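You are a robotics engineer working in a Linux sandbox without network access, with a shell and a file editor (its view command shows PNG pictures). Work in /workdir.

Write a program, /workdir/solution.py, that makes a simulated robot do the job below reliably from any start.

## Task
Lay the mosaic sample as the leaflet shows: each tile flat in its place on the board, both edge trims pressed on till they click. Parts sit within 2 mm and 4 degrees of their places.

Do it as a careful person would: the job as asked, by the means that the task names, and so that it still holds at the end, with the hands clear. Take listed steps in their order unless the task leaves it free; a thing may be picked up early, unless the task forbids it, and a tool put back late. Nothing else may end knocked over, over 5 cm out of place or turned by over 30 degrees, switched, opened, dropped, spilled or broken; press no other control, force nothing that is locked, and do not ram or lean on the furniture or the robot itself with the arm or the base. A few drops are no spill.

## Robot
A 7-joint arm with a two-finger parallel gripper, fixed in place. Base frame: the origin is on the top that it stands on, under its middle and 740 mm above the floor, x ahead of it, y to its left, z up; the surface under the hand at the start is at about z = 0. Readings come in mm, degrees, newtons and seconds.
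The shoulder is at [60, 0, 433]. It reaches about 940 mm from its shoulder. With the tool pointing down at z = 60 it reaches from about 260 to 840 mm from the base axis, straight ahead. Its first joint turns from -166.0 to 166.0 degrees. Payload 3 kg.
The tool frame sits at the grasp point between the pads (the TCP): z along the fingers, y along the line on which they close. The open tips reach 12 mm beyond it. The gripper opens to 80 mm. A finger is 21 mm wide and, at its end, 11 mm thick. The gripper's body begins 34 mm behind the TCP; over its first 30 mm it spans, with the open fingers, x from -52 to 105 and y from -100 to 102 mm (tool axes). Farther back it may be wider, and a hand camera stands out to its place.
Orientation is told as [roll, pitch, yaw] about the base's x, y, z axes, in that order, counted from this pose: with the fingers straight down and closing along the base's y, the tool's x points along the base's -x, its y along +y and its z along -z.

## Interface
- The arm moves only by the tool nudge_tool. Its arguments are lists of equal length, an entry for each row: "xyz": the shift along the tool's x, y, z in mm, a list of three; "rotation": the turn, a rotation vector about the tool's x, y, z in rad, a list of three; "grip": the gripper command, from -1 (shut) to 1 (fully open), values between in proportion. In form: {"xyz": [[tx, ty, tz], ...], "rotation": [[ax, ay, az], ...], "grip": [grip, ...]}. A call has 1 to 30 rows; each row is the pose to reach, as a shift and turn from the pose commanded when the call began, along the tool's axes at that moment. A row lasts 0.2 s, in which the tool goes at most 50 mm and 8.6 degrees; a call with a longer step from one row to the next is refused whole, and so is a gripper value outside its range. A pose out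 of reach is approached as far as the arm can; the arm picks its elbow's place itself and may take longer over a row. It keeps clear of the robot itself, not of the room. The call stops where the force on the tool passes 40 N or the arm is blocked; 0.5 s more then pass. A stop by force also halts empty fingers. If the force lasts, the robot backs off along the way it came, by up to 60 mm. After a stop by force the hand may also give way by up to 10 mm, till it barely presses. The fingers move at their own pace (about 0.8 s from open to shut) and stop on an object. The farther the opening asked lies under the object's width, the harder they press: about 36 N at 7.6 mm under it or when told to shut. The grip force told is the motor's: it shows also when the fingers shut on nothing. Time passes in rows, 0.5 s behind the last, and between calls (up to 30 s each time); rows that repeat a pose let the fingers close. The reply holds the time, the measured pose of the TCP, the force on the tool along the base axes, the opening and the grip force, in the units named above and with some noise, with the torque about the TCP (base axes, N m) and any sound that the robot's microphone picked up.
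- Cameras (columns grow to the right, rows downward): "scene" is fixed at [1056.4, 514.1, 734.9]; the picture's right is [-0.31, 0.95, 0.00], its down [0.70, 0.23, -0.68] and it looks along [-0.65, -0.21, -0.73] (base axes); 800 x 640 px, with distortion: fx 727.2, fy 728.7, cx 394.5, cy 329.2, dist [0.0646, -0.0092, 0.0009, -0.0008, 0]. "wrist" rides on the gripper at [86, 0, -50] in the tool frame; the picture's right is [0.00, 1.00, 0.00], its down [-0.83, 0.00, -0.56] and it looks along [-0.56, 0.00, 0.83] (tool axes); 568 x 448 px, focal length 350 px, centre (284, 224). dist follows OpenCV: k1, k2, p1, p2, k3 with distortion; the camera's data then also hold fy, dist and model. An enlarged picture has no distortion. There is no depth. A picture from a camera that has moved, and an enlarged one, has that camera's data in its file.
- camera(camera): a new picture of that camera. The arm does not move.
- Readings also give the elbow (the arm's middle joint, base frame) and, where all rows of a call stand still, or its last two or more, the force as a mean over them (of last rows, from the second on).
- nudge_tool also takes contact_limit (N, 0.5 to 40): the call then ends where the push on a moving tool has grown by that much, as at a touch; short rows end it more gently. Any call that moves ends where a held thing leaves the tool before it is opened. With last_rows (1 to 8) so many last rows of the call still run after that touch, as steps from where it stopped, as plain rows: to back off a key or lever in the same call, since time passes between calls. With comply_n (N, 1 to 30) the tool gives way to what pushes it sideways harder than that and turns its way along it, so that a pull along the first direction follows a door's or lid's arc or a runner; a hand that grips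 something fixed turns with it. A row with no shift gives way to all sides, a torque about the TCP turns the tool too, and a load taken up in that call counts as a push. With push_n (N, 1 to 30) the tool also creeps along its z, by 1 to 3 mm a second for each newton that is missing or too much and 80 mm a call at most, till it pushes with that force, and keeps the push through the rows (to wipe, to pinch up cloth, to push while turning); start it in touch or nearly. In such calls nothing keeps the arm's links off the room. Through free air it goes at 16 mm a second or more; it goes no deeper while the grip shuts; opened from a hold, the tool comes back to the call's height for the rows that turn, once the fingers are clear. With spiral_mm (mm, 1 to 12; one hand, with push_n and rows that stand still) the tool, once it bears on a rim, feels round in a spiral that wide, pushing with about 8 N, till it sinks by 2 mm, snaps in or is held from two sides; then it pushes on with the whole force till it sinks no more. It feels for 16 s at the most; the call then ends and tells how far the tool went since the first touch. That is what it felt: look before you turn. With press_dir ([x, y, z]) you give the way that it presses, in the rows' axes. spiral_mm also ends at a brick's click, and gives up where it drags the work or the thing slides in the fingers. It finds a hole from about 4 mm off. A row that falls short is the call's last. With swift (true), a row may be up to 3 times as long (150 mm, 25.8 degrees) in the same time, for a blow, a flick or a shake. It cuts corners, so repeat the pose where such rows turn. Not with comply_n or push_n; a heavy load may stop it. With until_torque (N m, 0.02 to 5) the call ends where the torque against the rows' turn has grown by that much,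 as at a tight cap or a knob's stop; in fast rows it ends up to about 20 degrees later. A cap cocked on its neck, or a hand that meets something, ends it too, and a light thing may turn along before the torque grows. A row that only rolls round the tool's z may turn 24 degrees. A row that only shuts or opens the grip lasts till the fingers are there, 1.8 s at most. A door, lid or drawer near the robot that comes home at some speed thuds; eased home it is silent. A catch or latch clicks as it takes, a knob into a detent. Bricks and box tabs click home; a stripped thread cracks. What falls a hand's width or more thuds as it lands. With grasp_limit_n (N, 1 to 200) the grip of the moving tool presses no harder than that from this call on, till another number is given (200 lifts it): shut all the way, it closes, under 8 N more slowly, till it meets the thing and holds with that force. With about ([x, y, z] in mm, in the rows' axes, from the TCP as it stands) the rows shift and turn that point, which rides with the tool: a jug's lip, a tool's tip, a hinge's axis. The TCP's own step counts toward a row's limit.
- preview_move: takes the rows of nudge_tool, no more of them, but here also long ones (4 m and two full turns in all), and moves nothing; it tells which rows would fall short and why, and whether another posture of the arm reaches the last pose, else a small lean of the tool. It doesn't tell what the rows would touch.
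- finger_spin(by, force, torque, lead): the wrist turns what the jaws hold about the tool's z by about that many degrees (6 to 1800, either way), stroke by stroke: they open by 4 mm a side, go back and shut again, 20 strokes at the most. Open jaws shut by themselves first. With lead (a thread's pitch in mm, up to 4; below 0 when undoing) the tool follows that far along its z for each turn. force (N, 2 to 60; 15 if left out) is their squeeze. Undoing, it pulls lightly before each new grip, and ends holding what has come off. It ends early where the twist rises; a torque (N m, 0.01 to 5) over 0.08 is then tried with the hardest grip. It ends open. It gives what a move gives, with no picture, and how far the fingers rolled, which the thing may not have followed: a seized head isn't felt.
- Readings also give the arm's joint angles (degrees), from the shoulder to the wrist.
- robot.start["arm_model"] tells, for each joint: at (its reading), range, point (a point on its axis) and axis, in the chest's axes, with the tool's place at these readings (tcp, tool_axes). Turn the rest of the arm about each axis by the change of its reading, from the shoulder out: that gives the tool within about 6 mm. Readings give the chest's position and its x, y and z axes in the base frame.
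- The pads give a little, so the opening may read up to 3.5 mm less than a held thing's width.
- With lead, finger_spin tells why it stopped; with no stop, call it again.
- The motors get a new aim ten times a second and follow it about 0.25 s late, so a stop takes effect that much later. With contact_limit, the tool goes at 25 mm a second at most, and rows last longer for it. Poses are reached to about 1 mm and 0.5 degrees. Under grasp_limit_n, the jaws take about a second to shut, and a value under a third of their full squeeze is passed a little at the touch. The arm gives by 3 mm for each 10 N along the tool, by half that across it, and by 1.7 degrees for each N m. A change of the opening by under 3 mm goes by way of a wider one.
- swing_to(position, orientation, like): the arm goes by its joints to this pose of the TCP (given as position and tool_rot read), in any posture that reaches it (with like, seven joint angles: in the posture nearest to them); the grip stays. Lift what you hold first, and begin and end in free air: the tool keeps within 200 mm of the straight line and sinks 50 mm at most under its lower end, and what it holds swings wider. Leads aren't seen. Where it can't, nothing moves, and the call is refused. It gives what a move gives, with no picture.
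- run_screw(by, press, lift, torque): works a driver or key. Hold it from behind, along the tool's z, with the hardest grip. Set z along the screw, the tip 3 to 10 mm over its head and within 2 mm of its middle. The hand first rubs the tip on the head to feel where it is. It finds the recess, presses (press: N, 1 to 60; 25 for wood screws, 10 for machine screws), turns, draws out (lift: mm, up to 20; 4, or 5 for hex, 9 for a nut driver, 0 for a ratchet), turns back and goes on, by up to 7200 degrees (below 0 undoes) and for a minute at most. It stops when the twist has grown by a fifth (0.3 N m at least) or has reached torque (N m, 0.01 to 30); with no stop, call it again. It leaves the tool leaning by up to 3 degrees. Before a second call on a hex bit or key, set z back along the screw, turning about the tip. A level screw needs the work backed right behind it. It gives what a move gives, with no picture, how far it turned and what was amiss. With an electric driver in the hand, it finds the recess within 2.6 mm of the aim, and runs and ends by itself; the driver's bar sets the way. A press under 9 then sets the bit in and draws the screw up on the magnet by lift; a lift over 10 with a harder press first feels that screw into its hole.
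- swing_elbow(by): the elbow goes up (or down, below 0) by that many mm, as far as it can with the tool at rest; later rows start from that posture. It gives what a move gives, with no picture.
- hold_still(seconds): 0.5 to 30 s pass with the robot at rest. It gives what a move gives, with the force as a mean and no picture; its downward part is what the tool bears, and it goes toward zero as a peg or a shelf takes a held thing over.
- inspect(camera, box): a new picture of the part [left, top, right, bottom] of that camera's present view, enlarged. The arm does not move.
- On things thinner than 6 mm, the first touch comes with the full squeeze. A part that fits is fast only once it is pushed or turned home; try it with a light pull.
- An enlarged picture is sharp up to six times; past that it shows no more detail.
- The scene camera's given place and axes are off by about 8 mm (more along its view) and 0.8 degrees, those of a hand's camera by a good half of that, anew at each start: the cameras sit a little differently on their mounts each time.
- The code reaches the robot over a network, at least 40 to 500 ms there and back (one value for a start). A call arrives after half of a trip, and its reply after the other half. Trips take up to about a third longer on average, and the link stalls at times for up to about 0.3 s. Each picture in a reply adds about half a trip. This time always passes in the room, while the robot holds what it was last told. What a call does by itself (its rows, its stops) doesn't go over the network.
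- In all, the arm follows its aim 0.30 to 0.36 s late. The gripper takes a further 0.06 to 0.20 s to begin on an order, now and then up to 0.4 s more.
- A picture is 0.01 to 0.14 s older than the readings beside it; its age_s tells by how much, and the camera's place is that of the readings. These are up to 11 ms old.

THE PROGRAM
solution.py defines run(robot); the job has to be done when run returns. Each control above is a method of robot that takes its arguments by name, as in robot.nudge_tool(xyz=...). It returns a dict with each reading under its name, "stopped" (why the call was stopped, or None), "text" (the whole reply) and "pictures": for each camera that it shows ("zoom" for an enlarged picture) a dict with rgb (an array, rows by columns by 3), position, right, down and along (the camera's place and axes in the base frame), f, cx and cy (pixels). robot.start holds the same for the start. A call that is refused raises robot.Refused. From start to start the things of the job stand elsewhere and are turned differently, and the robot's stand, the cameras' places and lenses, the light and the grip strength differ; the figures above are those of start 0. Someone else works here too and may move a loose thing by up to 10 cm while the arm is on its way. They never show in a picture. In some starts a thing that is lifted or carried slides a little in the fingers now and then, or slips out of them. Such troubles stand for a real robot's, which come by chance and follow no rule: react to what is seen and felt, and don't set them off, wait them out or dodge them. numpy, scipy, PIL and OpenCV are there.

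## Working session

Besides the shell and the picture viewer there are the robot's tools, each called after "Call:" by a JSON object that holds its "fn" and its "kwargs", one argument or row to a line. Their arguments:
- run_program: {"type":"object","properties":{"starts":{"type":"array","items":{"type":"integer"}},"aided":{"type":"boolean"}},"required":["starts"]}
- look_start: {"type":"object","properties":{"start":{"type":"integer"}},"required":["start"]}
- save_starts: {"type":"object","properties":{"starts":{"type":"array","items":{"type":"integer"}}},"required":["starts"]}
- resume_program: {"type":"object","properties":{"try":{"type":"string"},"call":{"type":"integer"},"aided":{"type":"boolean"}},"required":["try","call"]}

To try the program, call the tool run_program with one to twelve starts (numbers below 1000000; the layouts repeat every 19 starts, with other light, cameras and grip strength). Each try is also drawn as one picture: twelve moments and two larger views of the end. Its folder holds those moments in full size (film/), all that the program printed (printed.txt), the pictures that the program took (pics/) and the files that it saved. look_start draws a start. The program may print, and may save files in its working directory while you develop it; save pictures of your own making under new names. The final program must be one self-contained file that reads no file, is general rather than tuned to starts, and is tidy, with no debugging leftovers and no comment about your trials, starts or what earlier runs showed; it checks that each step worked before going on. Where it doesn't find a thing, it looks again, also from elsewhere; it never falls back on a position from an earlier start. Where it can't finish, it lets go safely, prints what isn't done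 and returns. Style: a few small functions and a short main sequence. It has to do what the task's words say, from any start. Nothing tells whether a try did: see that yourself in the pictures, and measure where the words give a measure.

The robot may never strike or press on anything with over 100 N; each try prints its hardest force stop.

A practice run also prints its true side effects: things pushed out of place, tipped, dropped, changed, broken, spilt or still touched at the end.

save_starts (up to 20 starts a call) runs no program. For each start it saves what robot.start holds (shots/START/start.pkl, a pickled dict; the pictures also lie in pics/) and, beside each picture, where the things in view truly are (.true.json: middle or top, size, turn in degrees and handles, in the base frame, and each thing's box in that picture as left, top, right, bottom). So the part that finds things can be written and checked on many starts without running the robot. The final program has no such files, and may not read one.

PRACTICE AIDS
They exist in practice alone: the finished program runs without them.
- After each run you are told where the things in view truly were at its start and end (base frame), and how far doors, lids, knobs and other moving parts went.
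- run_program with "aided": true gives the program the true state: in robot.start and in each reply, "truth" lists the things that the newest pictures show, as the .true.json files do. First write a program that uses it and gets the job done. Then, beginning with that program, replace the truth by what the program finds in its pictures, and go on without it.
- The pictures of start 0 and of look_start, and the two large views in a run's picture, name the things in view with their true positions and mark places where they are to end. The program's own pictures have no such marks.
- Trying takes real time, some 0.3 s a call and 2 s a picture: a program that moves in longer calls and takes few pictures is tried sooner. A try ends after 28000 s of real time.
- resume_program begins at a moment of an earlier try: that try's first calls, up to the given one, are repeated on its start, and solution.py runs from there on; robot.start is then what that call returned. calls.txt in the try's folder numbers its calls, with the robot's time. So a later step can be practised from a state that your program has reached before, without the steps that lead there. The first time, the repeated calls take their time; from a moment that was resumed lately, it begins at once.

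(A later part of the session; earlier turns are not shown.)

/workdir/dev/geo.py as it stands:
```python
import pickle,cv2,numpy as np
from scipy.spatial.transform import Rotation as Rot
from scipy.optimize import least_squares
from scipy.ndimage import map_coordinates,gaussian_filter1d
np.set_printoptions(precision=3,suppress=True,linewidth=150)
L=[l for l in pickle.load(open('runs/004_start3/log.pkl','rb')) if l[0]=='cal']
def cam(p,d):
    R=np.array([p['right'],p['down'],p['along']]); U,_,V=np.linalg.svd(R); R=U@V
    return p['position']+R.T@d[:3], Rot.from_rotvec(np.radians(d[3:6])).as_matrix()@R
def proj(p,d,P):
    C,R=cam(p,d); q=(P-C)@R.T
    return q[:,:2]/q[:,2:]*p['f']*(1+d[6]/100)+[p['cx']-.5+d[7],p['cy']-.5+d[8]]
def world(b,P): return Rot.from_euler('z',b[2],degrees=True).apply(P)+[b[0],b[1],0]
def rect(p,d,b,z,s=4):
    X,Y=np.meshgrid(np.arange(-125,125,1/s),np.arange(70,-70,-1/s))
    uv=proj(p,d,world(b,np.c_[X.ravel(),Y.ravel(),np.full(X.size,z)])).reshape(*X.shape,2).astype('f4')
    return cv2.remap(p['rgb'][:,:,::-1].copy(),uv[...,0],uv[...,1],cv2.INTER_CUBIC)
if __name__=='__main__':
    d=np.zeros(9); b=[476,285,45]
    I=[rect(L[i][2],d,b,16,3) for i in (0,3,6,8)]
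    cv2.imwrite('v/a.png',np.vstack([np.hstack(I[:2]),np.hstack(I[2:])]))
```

View /workdir/v/a.png

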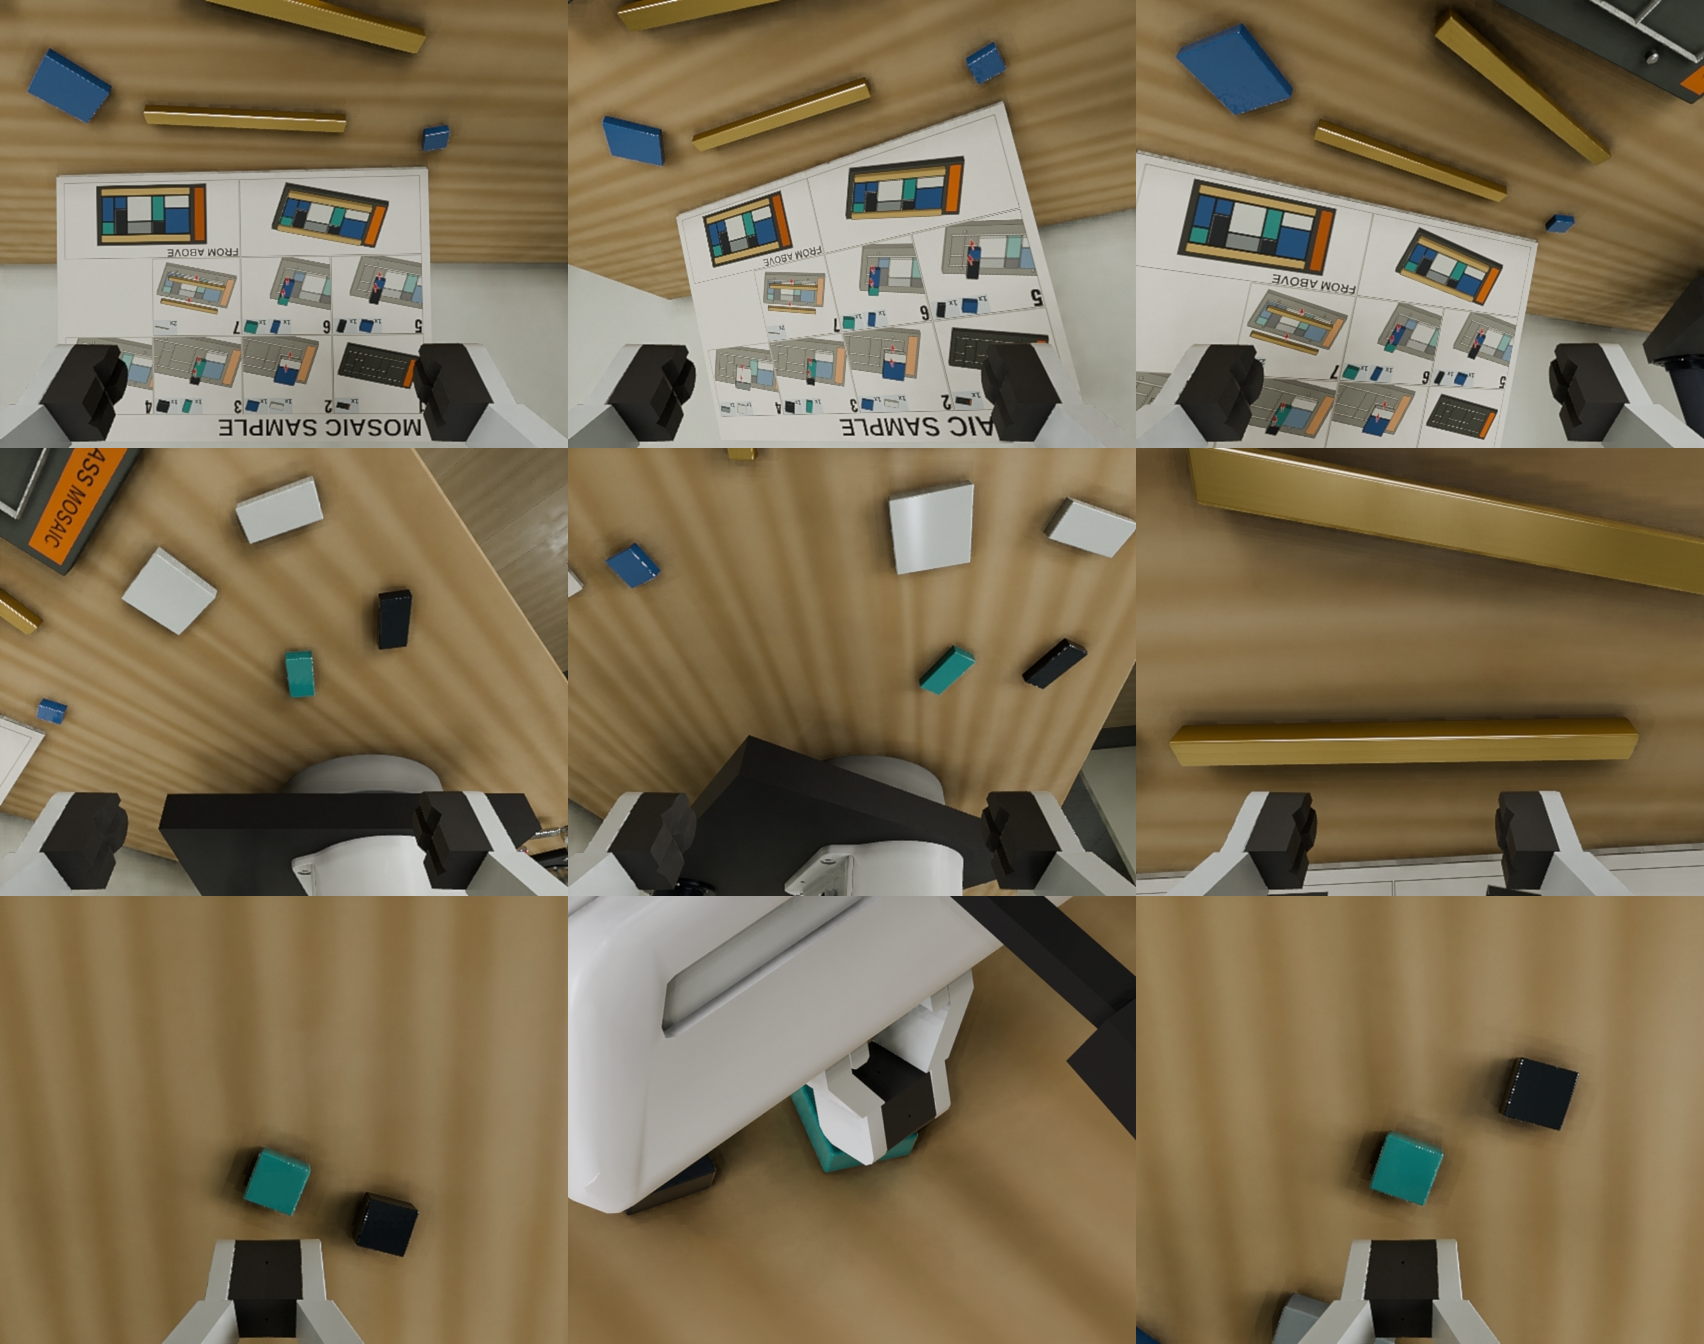

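```bash
cd /workdir; cat > dev/g4.py <<'EOF'
from geo import *
import json
d=np.load('dev/x3b.npy')[3:12]
L2=pickle.load(open('runs/010_start3/log.pkl','rb'))
def ray(p,u,v):
    C,R=cam(p,d); r=R.T@np.array([(u+.5-p['cx'])/p['f'],(v+.5-p['cy'])/p['f'],1]); return C,r
def onz(p,u,v,z): C,r=ray(p,u,v); return C+r*(z-C[2])/r[2]
def tri(obs):
    A=0;b=0
    for p,u,v in obs:
        C,r=ray(p,u,v); r/=np.linalg.norm(r); M=np.eye(3)-np.outer(r,r); A=A+M; b=b+M@C
    return np.linalg.solve(A,b)
P=[l[2] for l in L2]
def lf(q): return Rot.from_euler('z',-47,degrees=True).apply(q-[231,581,0])
print('corners',lf(tri([(P[0],57,176),(P[1],109,216)])),lf(tri([(P[0],427,167),(P[1],435,101),(P[2],402,241)])))
print('upper',lf(tri([(P[0],344,343),(P[1],381,325),(P[2],297,391)])))
print('stand',tri([(P[3],165,346),(P[4],181,288)]),tri([(P[3],160,380),(P[4],178,317)]))
for z in (55,60,65,70): print(z,onz(P[3],165,346,z),onz(P[3],524,346,z),onz(P[4],181,288,z))
print('ped',onz(P[3],365,307,0),onz(P[4],305,308,0))
R0=np.diag([-1.,1,-1]); M=[]
for t,r,p in L+L2[:6]:
    Rt=Rot.from_euler('xyz',r['tool_rot'],degrees=True).as_matrix()@R0
    Rc=np.array([p['right'],p['down'],p['along']]).T
    M.append(np.r_[Rt.T@(p['position']-r['position']),Rot.from_matrix(Rt.T@Rc).as_euler('ZXY',degrees=True)])
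M=np.array(M); print(M.mean(0),M.std(0))
for s in range(19):
    r=pickle.load(open(f'shots/{s}/start.pkl','rb')); p=r['pictures']['wrist']; sc=r['pictures']['scene']
    Rt=Rot.from_euler('xyz',r['tool_rot'],degrees=True).as_matrix()@R0
    Rc=np.array([p['right'],p['down'],p['along']]).T
    print(s,(Rt.T@(p['position']-r['position'])).round(1),Rot.from_matrix(Rt.T@Rc).as_euler('ZXY',degrees=True).round(2),p['f'],p['cx'],p['rgb'].shape,p.get('dist'),sc['f'],sc['rgb'].shape,sc['dist'][0])
EOF
python3 dev/g4.py
```

```text
corners [211.406 -95.07    2.505] [-210.484  -94.384    3.053]
upper [-113.391   11.27   167.386]
stand [150.022 216.593  70.931] [152.531 213.622 100.413]
55 [118.782 228.457  55.   ] [ 118.623 -148.591   55.   ] [126.452 210.335  55.   ]
60 [128.796 224.697  60.   ] [ 128.642 -141.565   60.   ] [133.685 212.245  60.   ]
65 [138.81  220.937  65.   ] [ 138.661 -134.539   65.   ] [140.918 214.154  65.   ]
70 [148.824 217.177  70.   ] [ 148.68  -127.512   70.   ] [148.152 216.064  70.   ]
ped [106.456   6.49    0.   ] [93.507 51.974  0.   ]
[ 86.141   0.011 -50.321  90.106 -34.237   0.01 ] [0.206 0.176 0.148 0.057 0.065 0.079]
0 [ 86.1   0.  -50.3] [ 89.82 -34.27  -0.1 ] 350.1 284.0 (448, 568, 3) None 727.2 (640, 800, 3) 0.0646
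1 [ 86.1   0.1 -50.3] [ 89.99 -34.32  -0.06] 350.1 284.0 (448, 568, 3) None 692.9 (640, 800, 3) 0.0646
2 [ 86.3  -0.1 -50.2] [ 89.97 -34.15   0.04] 350.1 284.0 (448, 568, 3) None 654.6 (640, 800, 3) 0.0646
3 [ 86.1   0.2 -50.7] [ 90.14 -34.12   0.08] 350.1 284.0 (448, 568, 3) None 785.6 (640, 800, 3) 0.0646
4 [ 85.9  -0.2 -50.3] [ 90.09 -34.24   0.05] 350.1 284.0 (448, 568, 3) None 716.0 (640, 800, 3) 0.0646
5 [ 86.2   0.1 -50.6] [ 90.1  -34.29   0.02] 350.1 284.0 (448, 568, 3) None 863.7 (640, 800, 3) 0.0646
6 [ 86.3   0.2 -50.2] [ 89.82 -34.21  -0.13] 350.1 284.0 (448, 568, 3) None 745.8 (640, 800, 3) 0.0646
7 [ 86.5   0.2 -50.3] [ 89.99 -34.12   0.01] 350.1 284.0 (448, 568, 3) None 863.7 (640, 800, 3) 0.0646
8 [ 86.1  -0.3 -50.3] [ 90.   -34.3    0.07] 350.1 284.0 (448, 568, 3) None 863.7 (640, 800, 3) 0.0646
9 [ 85.8   0.1 -50.4] [ 90.01 -34.24   0.15] 350.1 284.0 (448, 568, 3) None 612.4 (640, 800, 3) 0.0646
10 [ 86.1  -0.1 -50.7] [ 90.   -34.23   0.02] 350.1 284.0 (448, 568, 3) None 616.9 (640, 800, 3) 0.0646
11 [ 86.   -0.3 -50.4] [ 89.99 -34.23  -0.03] 350.1 284.0 (448, 568, 3) None 827.2 (640, 800, 3) 0.0646
12 [ 86.3  -0.2 -50.4] [ 90.03 -34.19  -0.1 ] 350.1 284.0 (448, 568, 3) None 705.4 (640, 800, 3) 0.0646
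13 [ 86.7   0.1 -50.4] [ 90.05 -34.25   0.08] 350.1 284.0 (448, 568, 3) None 772.1 (640, 800, 3) 0.0646
14 [ 86.2  -0.2 -50.4] [ 89.99 -34.19   0.02] 350.1 284.0 (448, 568, 3) None 756.8 (640, 800, 3) 0.0646
15 [ 86.1  -0.1 -50.2] [ 89.94 -34.25  -0.04] 350.1 284.0 (448, 568, 3) None 764.7 (640, 800, 3) 0.0646
16 [ 86.1   0.1 -50.4] [ 89.91 -34.27  -0.05] 350.1 284.0 (448, 568, 3) None 709.9 (640, 800, 3) 0.0646
17 [ 86.2  -0.1 -50.4] [ 90.01 -34.24  -0.04] 350.1 284.0 (448, 568, 3) None 776.3 (640, 800, 3) 0.0646
18 [ 86.2   0.1 -50.3] [ 90.02 -34.25  -0.07] 350.1 284.0 (448, 568, 3) None 722.6 (640, 800, 3) 0.0646
```

```bash
cd /workdir; cat > dev/col.py <<'EOF'
import pickle,json,cv2,numpy as np
import matplotlib
EOF
python3 dev/col.py; cat > dev/col.py <<'EOF'
import pickle,json,cv2,numpy as np
names=['blueL','white','blackS','teal','grey','whiteL','black','blueS','tealS','blue','trim','trim']
rows={n:[] for n in names}; W=[]
for s in range(19):
    r=pickle.load(open(f'shots/{s}/start.pkl','rb'))
    for c in ('scene','wrist'):
        T=json.load(open(f'shots/{s}/pics/000_{c}.true.json'))['things']
        S=[t for t in json.load(open(f'shots/{s}/pics/000_scene.true.json'))['things'] if 'tile' in t['name'] or 'trim' in t['name']]
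        im=np.log(r['pictures'][c]['rgb'].astype('f4')+8)
        for t in T:
            k=[i for i,q in enumerate(S) if q['centre']==t['centre']]
            if not k: continue
            l,tp,rr,b=t['box']; u,v=(l+rr)//2,(tp+b)//2-1
            if l<12 or tp<12 or rr>im.shape[1]-12 or b>im.shape[0]-12: continue
            col=np.median(im[v-1:v+2,u-1:u+2].reshape(-1,3),0)
            ring=np.concatenate([im[tp-10,l-10:rr+10],im[b+10,l-10:rr+10],im[tp-10:b+10,l-10],im[tp-10:b+10,rr+10]]); w=np.median(ring,0)
            q=col-w; rows[names[k[0]]].append([q[1],q[0]-q[1],q[2]-q[1],s+(.5 if c=='wrist' else 0)]); W.append([w[1],w[0]-w[1],w[2]-w[1]])
np.set_printoptions(precision=2,suppress=True,linewidth=170)
print('wood',np.percentile(W,[0,5,50,95,100],axis=0).T.tolist().__repr__()[:0],np.percentile(W,[0,5,50,95,100],axis=0).T)
for n,v in rows.items():
    v=np.array(v); print('%-7s'%n,len(v),*[np.percentile(v[:,j],[0,10,50,90,100]) for j in range(3)])
EOF
python3 dev/col.py
```

```text
Traceback (most recent call last):
  File "/workdir/dev/col.py", line 2, in <module>
    import matplotlib
ModuleNotFoundError: No module named 'matplotlib'
Traceback (most recent call last):
  File "/workdir/dev/col.py", line 13, in <module>
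    l,tp,rr,b=t['box']; u,v=(l+rr)//2,(tp+b)//2-1
              ~^^^^^^^
KeyError: 'box'
```

```bash
cd /workdir; sed -i "s/if not k: continue/if not k or 'box' not in t: continue/" dev/col.py; python3 dev/col.py; cat > dev/g5.py <<'EOF'
import pickle,cv2,numpy as np
I=[]
for s in (18,16,11,6,14,15):
    p=pickle.load(open(f'shots/{s}/start.pkl','rb'))['pictures']['scene']; im=p['rgb'][:,:,::-1].copy()
    R=np.array([p['right'],p['down'],p['along']]); K=np.array([[p['f'],0,p['cx']],[0,p['fy'],p['cy']],[0,0,1]])
    def pr(P): return cv2.projectPoints((np.array(P,float)-p['position'])@R.T,np.zeros(3),np.zeros(3),K,p['dist'])[0][:,0]
    for z in (70,100): cv2.polylines(im,[pr([[150,215,z],[150,-130,z],[-130,-130,z],[-130,215,z]]).astype('i4')],True,(0,255,0),1)
    c=pr([[100,0,50]])[0]; x=int(np.clip(c[0]-230,0,340)); y=int(np.clip(c[1]-150,0,340))
    I.append(im[y:y+300,x:x+460])
cv2.imwrite('v/a.png',np.vstack([np.hstack(I[:3]),np.hstack(I[3:])]))
EOF
python3 dev/g5.py
```

```text
wood  [[ 3.76  4.78  5.09  5.29  5.4 ]
 [-0.01  0.06  0.13  0.19  0.22]
 [-0.52 -0.35 -0.24 -0.14 -0.03]]
blueL   28 [-0.47 -0.42 -0.31 -0.24 -0.16] [-1.47 -1.26 -0.92 -0.6  -0.49] [0.41 0.52 0.6  0.7  0.82]
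white   27 [0.07 0.18 0.25 0.32 0.35] [-0.18 -0.17 -0.13 -0.09  0.03] [-0.02  0.14  0.21  0.3   0.33]
blackS  31 [-1.43 -1.26 -1.01 -0.84 -0.43] [-0.34 -0.31 -0.25 -0.2  -0.08] [0.07 0.2  0.27 0.37 0.47]
teal    24 [-0.03 -0.01  0.01  0.06  0.09] [-1.6  -1.32 -0.82 -0.56 -0.49] [0.1  0.14 0.18 0.28 0.34]
grey    28 [-0.04 -0.01  0.01  0.04  0.05] [-0.25 -0.22 -0.18 -0.15 -0.13] [0.14 0.18 0.23 0.31 0.35]
whiteL  27 [0.17 0.18 0.24 0.32 1.51] [-0.19 -0.16 -0.13 -0.09 -0.08] [0.11 0.13 0.19 0.26 0.33]
black   25 [-1.54 -1.49 -1.14 -0.74 -0.49] [-0.51 -0.39 -0.26 -0.17 -0.13] [0.11 0.17 0.26 0.4  0.47]
blueS   28 [-0.47 -0.41 -0.34 -0.27 -0.26] [-1.9  -1.33 -0.81 -0.58 -0.51] [0.44 0.46 0.53 0.69 0.73]
tealS   30 [-0.05  0.01  0.03  0.07  0.28] [-1.91 -1.3  -0.93 -0.64 -0.12] [0.12 0.17 0.22 0.29 0.39]
blue    32 [-0.49 -0.42 -0.36 -0.31 -0.23] [-1.64 -1.45 -1.05 -0.73 -0.67] [0.48 0.51 0.63 0.75 0.81]
trim    53 [-0.83 -0.34 -0.14  0.11  0.52] [-0.18 -0.01  0.03  0.07  0.3 ] [-0.91 -0.51 -0.32 -0.1   0.38]
```

View /workdir/v/a.png

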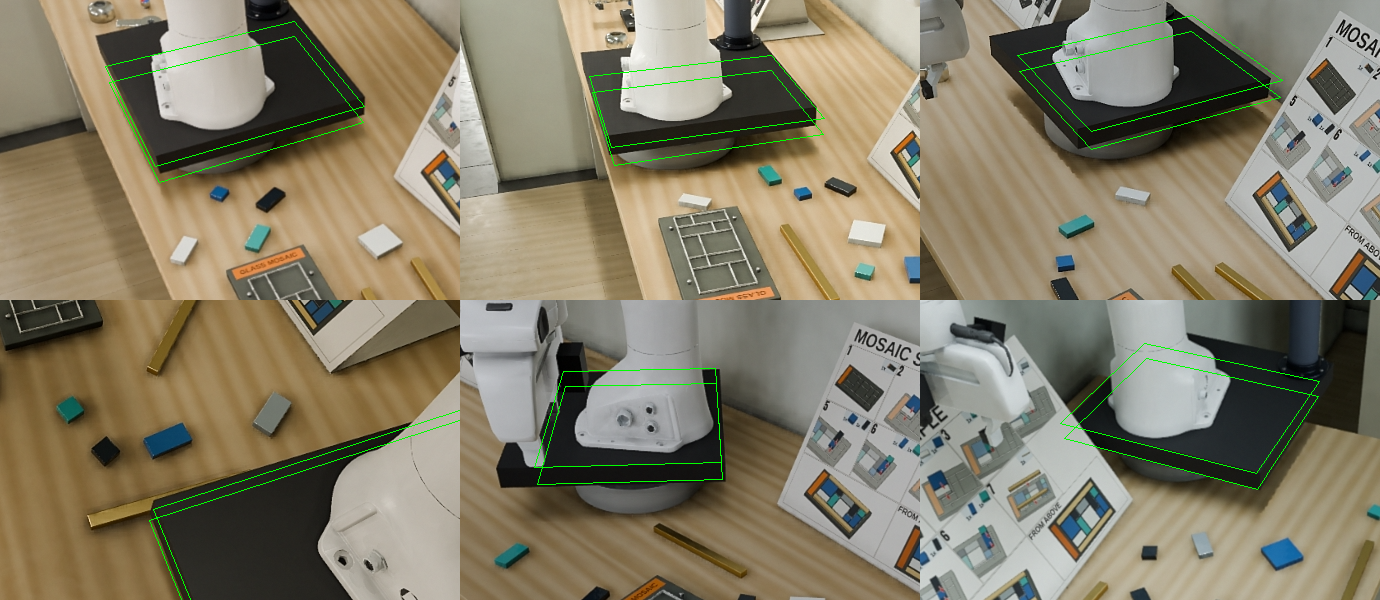

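```bash
cd /workdir; cat > dev/g6.py <<'EOF'
from geo import *
d=np.load('dev/x3b.npy')[3:12]
P=[l[2] for l in pickle.load(open('runs/010_start3/log.pkl','rb'))]
def rl(p,t,y0=-94.7,yaw=46.9):
    U,S=np.meshgrid(np.arange(-230,230,1.),np.arange(330,-20,-1.)); t=np.radians(t)
    Q=np.c_[U.ravel(),y0+S.ravel()*np.sin(t),3+S.ravel()*np.cos(t)]
    uv=proj(p,d,world([231,581,yaw],Q)).reshape(*U.shape,2).astype('f4')
    return cv2.remap(p['rgb'][:,:,::-1].copy(),uv[...,0],uv[...,1],cv2.INTER_CUBIC)
for t in (28,30,32,34,35,36,38):
    I=[rl(p,t)[120:320,120:340].astype('f4') for p in P[:3]]; print(t,np.abs(I[0]-I[1]).mean(),np.abs(I[1]-I[2]).mean())
im=cv2.resize(rl(P[0],35),None,fx=2,fy=2,interpolation=cv2.INTER_CUBIC)
for u in range(-200,201,50): cv2.putText(im,str(u),((u+230)*2,695),0,.4,(0,0,255)); cv2.line(im,((u+230)*2,0),((u+230)*2,700),(255,0,255),1)
for s in range(0,301,50): cv2.putText(im,str(s),(0,(330-s)*2),0,.4,(0,0,255)); cv2.line(im,(0,(330-s)*2),(920,(330-s)*2),(255,0,255),1)
cv2.imwrite('v/a.png',im)
EOF
python3 dev/g6.py
```

```text
28 12.448257 22.274584
30 12.902917 23.060226
32 16.150341 27.307493
34 18.227272 30.271318
35 19.27597 31.573114
36 20.253408 32.759697
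38 21.8161 34.93863
```

View /workdir/v/a.png

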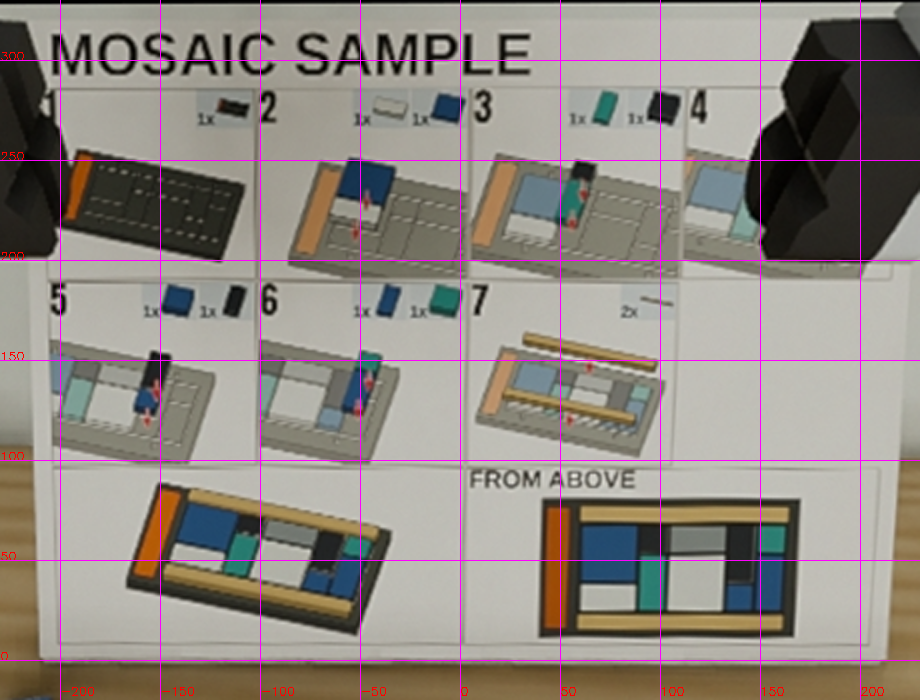

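```bash
cd /workdir; ls; ls dev runs shots | head -80; cat dev/lib0.py; cat dev/geo.py
```

```text
dev
pics
runs
shots
solution.py
start0
v
dev:
col.py
g4.py
g5.py
g6.py
geo.py
geo2.py
geo3.py
lib0.py
x3.npy
x3b.npy

runs:
002_start1
003_start3
004_start3
005_start3
006_start3
007_start3
008_start3
009_start3
010_start3

shots:
0
1
10
11
12
13
14
15
16
17
18
2
3
4
5
6
7
8
9
import numpy as np, json, pickle
from scipy.spatial.transform import Rotation as Rot
np.set_printoptions(precision=2,suppress=True,linewidth=150)
R0=np.diag([-1.,1,-1])
def pose(r): return np.array(r['position']), Rot.from_euler('xyz',r['tool_rot'],degrees=True).as_matrix()@R0
def ori(yaw,pitch=0,roll=0): return Rot.from_euler('ZYX',[yaw,pitch,roll],degrees=True).as_matrix()@R0
class A:
    def __init__(s,robot):
        s.robot=robot; s.r=robot.start; s.p,s.R=pose(s.r); s.g=1; s.log=[]
    def go(s,p,R=None,grip=None,step=40,hold=0,tag='',**kw):
        R=s.R if R is None else R
        if grip is not None: s.g=grip
        d=s.R.T@(np.array(p,float)-s.p); w=Rot.from_matrix(s.R.T@R).as_rotvec()
        n=int(max(np.linalg.norm(d)/step,np.degrees(np.linalg.norm(w))/8))+1
        t=[(i+1)/n for i in range(n)]+[1]*hold
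        s.r=s.robot.nudge_tool(xyz=[(d*k).tolist() for k in t],rotation=[(w*k).tolist() for k in t],grip=[s.g]*len(t),**kw)
        s.p,s.R=np.array(p,float),R
        s.show(tag)
        return s.r
    def show(s,tag=''):
        m,Rm=pose(s.r)
        print(tag,'t',s.r['t'],'cmd',s.p,'err',m-s.p,np.degrees(Rot.from_matrix(Rm@s.R.T).as_rotvec()),'F',s.r['contact_force'],'w',s.r['gripper_width'],s.r['grip_force'],s.r['stopped'] or '', s.r.get('sound',''))
    def still(s,t=0.5):
        s.r=s.robot.hold_still(seconds=t); s.show('still')
    def shot(s,tag,box=(0,0,568,448),cam='wrist'):
        r=s.robot.inspect(camera=cam,box=list(box))
        s.log.append((tag,{k:v for k,v in s.r.items() if k!='pictures'},r['pictures']['zoom']))
        return r
    def scene_at(s,p,w=134):
        c=s.robot.start['pictures']['scene']; d=np.array(p)-c['position']
        u=c['cx']+c['f']*(d@c['right'])/(d@c['along']); v=c['cy']+c['f']*(d@c['down'])/(d@c['along'])
        u=np.clip(u,w/2,800-w/2); v=np.clip(v,w*.4,640-w*.4)
        s.shot('scene',[int(u-w/2),int(v-w*.4),int(u+w/2),int(v+w*.4)],'scene')
    def save(s): pickle.dump(s.log,open('log.pkl','wb'))
import pickle,cv2,numpy as np
from scipy.spatial.transform import Rotation as Rot
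from scipy.optimize import least_squares
from scipy.ndimage import map_coordinates,gaussian_filter1d
np.set_printoptions(precision=3,suppress=True,linewidth=150)
L=[l for l in pickle.load(open('runs/004_start3/log.pkl','rb')) if l[0]=='cal']
def cam(p,d):
    R=np.array([p['right'],p['down'],p['along']]); U,_,V=np.linalg.svd(R); R=U@V
    return p['position']+R.T@d[:3], Rot.from_rotvec(np.radians(d[3:6])).as_matrix()@R
def proj(p,d,P):
    C,R=cam(p,d); q=(P-C)@R.T
    return q[:,:2]/q[:,2:]*p['f']*(1+d[6]/100)+[p['cx']-.5+d[7],p['cy']-.5+d[8]]
def world(b,P): return Rot.from_euler('z',b[2],degrees=True).apply(P)+[b[0],b[1],0]
def rect(p,d,b,z,s=4):
    X,Y=np.meshgrid(np.arange(-125,125,1/s),np.arange(70,-70,-1/s))
    uv=proj(p,d,world(b,np.c_[X.ravel(),Y.ravel(),np.full(X.size,z)])).reshape(*X.shape,2).astype('f4')
    return cv2.remap(p['rgb'][:,:,::-1].copy(),uv[...,0],uv[...,1],cv2.INTER_CUBIC)
if __name__=='__main__':
    d=np.zeros(9); b=[476,285,45]
    I=[rect(L[i][2],d,b,16,3) for i in (0,3,6,8)]
    cv2.imwrite('v/a.png',np.vstack([np.hstack(I[:2]),np.hstack(I[2:])]))
```

```bash
cd /workdir; cat dev/geo2.py dev/geo3.py; cat dev/col.py; cat solution.py | tail -60
```

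```text
from geo import *
names='bx by yaw dx dy dz rx ry rz df dcx dcy pitch gx w h lx0 lx1 ly lz'.split()
x0=np.array([476,285,45,0,0,0,0,0,0,0,0,0,26,14,1.2,3.5,-111,-90,55,16.])
SL=.35
RIB=[((0,0),(7,0)),((0,3),(7,3)),((0,1),(2,1)),((2,2),(5,2)),((5,1),(6,1)),((6,2),(7,2))]+[((c,0),(c,3)) for c in (0,2,3,5,6,7)]
S=[]
for a,b in RIB:
    a,b=np.array(a,float),np.array(b,float); n=int(np.abs(b-a).sum()); t=(b-a)/n
    for k in range(n):
        for f in (.25,.42,.58,.75):
            for s in (-1,1): S.append([*(a+t*(k+f)),*t,s])
S=np.array(S)
def model(x,p):
    d=x[3:12]; b=x[:3]; pitch,gx,w,h,lx0,lx1,ly,lz=x[12:]
    C,_=cam(p,d); Cb=Rot.from_euler('z',-b[2],degrees=True).apply(C-[b[0],b[1],0])
    P=np.c_[(S[:,0]-3.5)*pitch+gx,(S[:,1]-1.5)*pitch,np.full(len(S),16.)]
    T=np.c_[S[:,2:4],0*S[:,0]]; N=np.c_[-S[:,3],S[:,2],0*S[:,0]]*S[:,4:]
    slope=((P-Cb)*N).sum(1)/(Cb[2]-16)
    ridge=slope>0
    P=P+[0,0,h]+N*w
    ok=slope>SL
    k=np.linspace(.1,.9,12)[:,None]
    co=np.array([[lx0,-ly,lz],[lx1,-ly,lz],[lx1,ly,lz],[lx0,ly,lz]])
    for i in range(4):
        e=co[(i+1)%4]-co[i]; t=e/np.linalg.norm(e)
        P=np.r_[P,co[i]+k*e]; T=np.r_[T,[t]*12]; N=np.r_[N,[[t[1],-t[0],0]]*12]
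    ok=np.r_[ok,[True]*48]
    uv=proj(p,d,world(b,P)); t=proj(p,d,world(b,P+T))-uv; n=np.c_[-t[:,1],t[:,0]]; n/=np.linalg.norm(n,axis=1)[:,None]
    n*=np.sign(((proj(p,d,world(b,P+N))-uv)*n).sum(1))[:,None]
    return uv,n,ok,np.r_[ridge,[2]*48]
def measure(x,p,R):
    uv,n,ok,kind=model(x,p); im=p['rgb'].astype('f4'); lum=im.mean(2); org=im[...,0]-im[...,2]*.5
    s=np.arange(-R-2,R+2.01,.25); q=uv[:,None]+s[:,None]*n[:,None]; t=np.c_[n[:,1],-n[:,0]]
    pr=0
    for k in (-1.5,-.5,.5,1.5):
        qq=q+k*t[:,None]
        pr=pr+np.where((kind==2)[:,None],map_coordinates(org,qq[...,::-1].transpose(2,0,1),order=1),map_coordinates(lum,qq[...,::-1].transpose(2,0,1),order=1))/4
    g=-gaussian_filter1d(pr,2.5,order=1)*4; g[:,:8]=0; g[:,-8:]=0
    i=g.argmax(1).clip(1,len(s)-2); a=np.arange(len(i)); o=(g[a,i-1]-g[a,i+1])/(2*(g[a,i-1]-2*g[a,i]+g[a,i+1])-1e-9)
    m=uv+n*(s[i]+.25*o.clip(-1,1))[:,None]
    good=(g[a,i]>15)&(uv[:,0]>R+5)&(uv[:,0]<563-R)&(uv[:,1]>R+5)&(uv[:,1]<325)
    return m,good&ok,kind
def fit(x,free,R,views):
    M=[measure(x,L[i][2],R) for i in views]; idx=[names.index(f) for f in free]
    def res(v,each=False):
        y=x.copy(); y[idx]=v; out=[]
        for i,(m,g,_) in zip(views,M):
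            uv,n,_,_=model(y,L[i][2]); out.append(((m-uv)*n).sum(1)[g])
        return out if each else np.concatenate(out)
    r=least_squares(res,x[idx],loss='cauchy',f_scale=max(R/6,.4),max_nfev=15); y=x.copy(); y[idx]=r.x
    return y,res(r.x,True)
from geo2 import *
import geo2
x=np.load('dev/x3.npy'); V=list(range(15)); x[14]=.3; x[15]=3
for R in (4,3,2): x,r=fit(x,names[:9]+['w','h','lx0','lx1','ly'],R,V)
print(dict(zip(names,x.round(2).tolist()))); print([(len(a),float(round(np.median(abs(a)),2))) for a in r])
for i in V:
    y,r=fit(x,names[:3],2,[i]); print(i,(y-x)[:3],round(np.median(abs(r[0])),2))
y=x
for R in (2,2): y,r=fit(y,[n for n in names if n!='gx'],R,V)
print(dict(zip(names,y.round(2).tolist()))); print([(len(a),float(round(np.median(abs(a)),2))) for a in r])
np.save('dev/x3b.npy',x)
# silhouette offset against slope
geo2.SL=-2
out=[]
for i in V:
    p=L[i][2]; m,g,k=measure(x,p,5); uv,n,_,_=model(x,p); y=x.copy(); y[14]+=1; uv2=model(y,p)[0]; sc=((uv2-uv)*n).sum(1)
    y=x.copy(); y[15]+=1; sl=((model(y,p)[0]-uv)*n).sum(1)/(sc+1e-9)
    e=((m-uv)*n).sum(1)/(sc+1e-9); g&=k<2
    out.append(np.c_[sl,e+x[14]+sl*x[15]][g])
o=np.concatenate(out)
for a in np.arange(-1,1.3,.1):
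    s=(o[:,0]>a)&(o[:,0]<a+.1)
    if s.sum()>5: print(round(o[s,0].mean(),2),s.sum(),np.percentile(o[s,1],[10,30,50,70,90]).round(2))
I=[rect(L[i][2],x[3:12],x[:3],z,6) for i,z in ((3,16),(3,22))]
for im in I:
    for v in range(-120,121,10): cv2.line(im,((v+125)*6,0),((v+125)*6,12),(0,0,255),1)
cv2.imwrite('v/a.png',np.vstack([i[:420] for i in I]))
import pickle,json,cv2,numpy as np
names=['blueL','white','blackS','teal','grey','whiteL','black','blueS','tealS','blue','trim','trim']
rows={n:[] for n in names}; W=[]
for s in range(19):
    r=pickle.load(open(f'shots/{s}/start.pkl','rb'))
    for c in ('scene','wrist'):
        T=json.load(open(f'shots/{s}/pics/000_{c}.true.json'))['things']
        S=[t for t in json.load(open(f'shots/{s}/pics/000_scene.true.json'))['things'] if 'tile' in t['name'] or 'trim' in t['name']]
        im=np.log(r['pictures'][c]['rgb'].astype('f4')+8)
        for t in T:
            k=[i for i,q in enumerate(S) if q['centre']==t['centre']]
            if not k or 'box' not in t: continue
            l,tp,rr,b=t['box']; u,v=(l+rr)//2,(tp+b)//2-1
            if l<12 or tp<12 or rr>im.shape[1]-12 or b>im.shape[0]-12: continue
            col=np.median(im[v-1:v+2,u-1:u+2].reshape(-1,3),0)
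            ring=np.concatenate([im[tp-10,l-10:rr+10],im[b+10,l-10:rr+10],im[tp-10:b+10,l-10],im[tp-10:b+10,rr+10]]); w=np.median(ring,0)
            q=col-w; rows[names[k[0]]].append([q[1],q[0]-q[1],q[2]-q[1],s+(.5 if c=='wrist' else 0)]); W.append([w[1],w[0]-w[1],w[2]-w[1]])
np.set_printoptions(precision=2,suppress=True,linewidth=170)
print('wood',np.percentile(W,[0,5,50,95,100],axis=0).T.tolist().__repr__()[:0],np.percentile(W,[0,5,50,95,100],axis=0).T)
for n,v in rows.items():
    v=np.array(v); print('%-7s'%n,len(v),*[np.percentile(v[:,j],[0,10,50,90,100]) for j in range(3)])
import numpy as np, json, pickle
from scipy.spatial.transform import Rotation as Rot
np.set_printoptions(precision=2,suppress=True,linewidth=150)
R0=np.diag([-1.,1,-1])
def pose(r): return np.array(r['position']), Rot.from_euler('xyz',r['tool_rot'],degrees=True).as_matrix()@R0
def ori(yaw,pitch=0,roll=0): return Rot.from_euler('ZYX',[yaw,pitch,roll],degrees=True).as_matrix()@R0
class A:
    def __init__(s,robot):
        s.robot=robot; s.r=robot.start; s.p,s.R=pose(s.r); s.g=1; s.log=[]
    def go(s,p,R=None,grip=None,step=40,hold=0,tag='',**kw):
        R=s.R if R is None else R
        if grip is not None: s.g=grip
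        d=s.R.T@(np.array(p,float)-s.p); w=Rot.from_matrix(s.R.T@R).as_rotvec()
        n=int(max(np.linalg.norm(d)/step,np.degrees(np.linalg.norm(w))/8))+1
        t=[(i+1)/n for i in range(n)]+[1]*hold
        s.r=s.robot.nudge_tool(xyz=[(d*k).tolist() for k in t],rotation=[(w*k).tolist() for k in t],grip=[s.g]*len(t),**kw)
        s.p,s.R=np.array(p,float),R
        s.show(tag)
        return s.r
    def show(s,tag=''):
        m,Rm=pose(s.r)
        print(tag,'t',s.r['t'],'cmd',s.p,'err',m-s.p,np.degrees(Rot.from_matrix(Rm@s.R.T).as_rotvec()),'F',s.r['contact_force'],'w',s.r['gripper_width'],s.r['grip_force'],s.r['stopped'] or '', s.r.get('sound',''))
    def still(s,t=0.5):
        s.r=s.robot.hold_still(seconds=t); s.show('still')
    def shot(s,tag,box=(0,0,568,448),cam='wrist'):
        r=s.robot.inspect(camera=cam,box=list(box))
        s.log.append((tag,{k:v for k,v in s.r.items() if k!='pictures'},r['pictures']['zoom']))
        return r
    def scene_at(s,p,w=134):
        c=s.robot.start['pictures']['scene']; d=np.array(p)-c['position']
        u=c['cx']+c['f']*(d@c['right'])/(d@c['along']); v=c['cy']+c['f']*(d@c['down'])/(d@c['along'])
        u=np.clip(u,w/2,800-w/2); v=np.clip(v,w*.4,640-w*.4)
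        s.shot('scene',[int(u-w/2),int(v-w*.4),int(u+w/2),int(v+w*.4)],'scene')
    def save(s): pickle.dump(s.log,open('log.pkl','wb'))
def run(robot):
    a=A(robot); show=a.show; a.show=lambda tag='':None
    def touch(dz,lim):
        r=a.go(a.p-[0,0,dz],step=1,contact_limit=lim); a.p[2]=r['position'][2]; show('touch'); return r
    a.go([470,200,280],ori(45))
    a.go([420,330,250],ori(135,-25),hold=2); a.shot('leaf')
    a.go([330,300,250],ori(110,-25),hold=2); a.shot('leaf')
    a.go([480,400,200],ori(160,-25),hold=2); a.shot('leaf')
    a.go([380,100,200],ori(180,-10),hold=2); a.shot('stand')
    a.go([300,230,200],ori(215,-10),hold=2); a.shot('stand')
    # drag the trim with open fingers
    a.go([400,380,80],ori(131),grip=50/40-1); a.go([346,447,40],hold=1); a.go([346,447,28],step=5); touch(10,2)
    a.go(a.p-[0,0,1.5]); show('press'); a.go(a.p+[26,-30,0],step=4); show('dragged'); a.go(a.p+[0,0,40],step=10); a.shot('trim')
    # far tile with a lean
    az=np.degrees(np.arctan2(519,615)); u=np.array([615,519,0])/np.hypot(615,519)
    a.go([560,420,120],ori(az+170),grip=-1); R=ori(az+180,25); z=R[:,2]
    print(z)
    tip=np.array([675,519,10])+u*9.5+[0,0,4.5]; tcp=tip-12*z
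    a.go(tcp+[0,0,50]-u*10,R,hold=2); show('hover'); a.shot('far'); a.go(tcp+[0,0,7],step=5); touch(14,2); a.scene_at([675,519,10])
    a.go(a.p-[0,0,1.5]); show('press'); a.go(a.p-u*70,step=5); show('dragged'); a.go(a.p+[0,0,40],step=10); a.shot('far')
    a.save()
```

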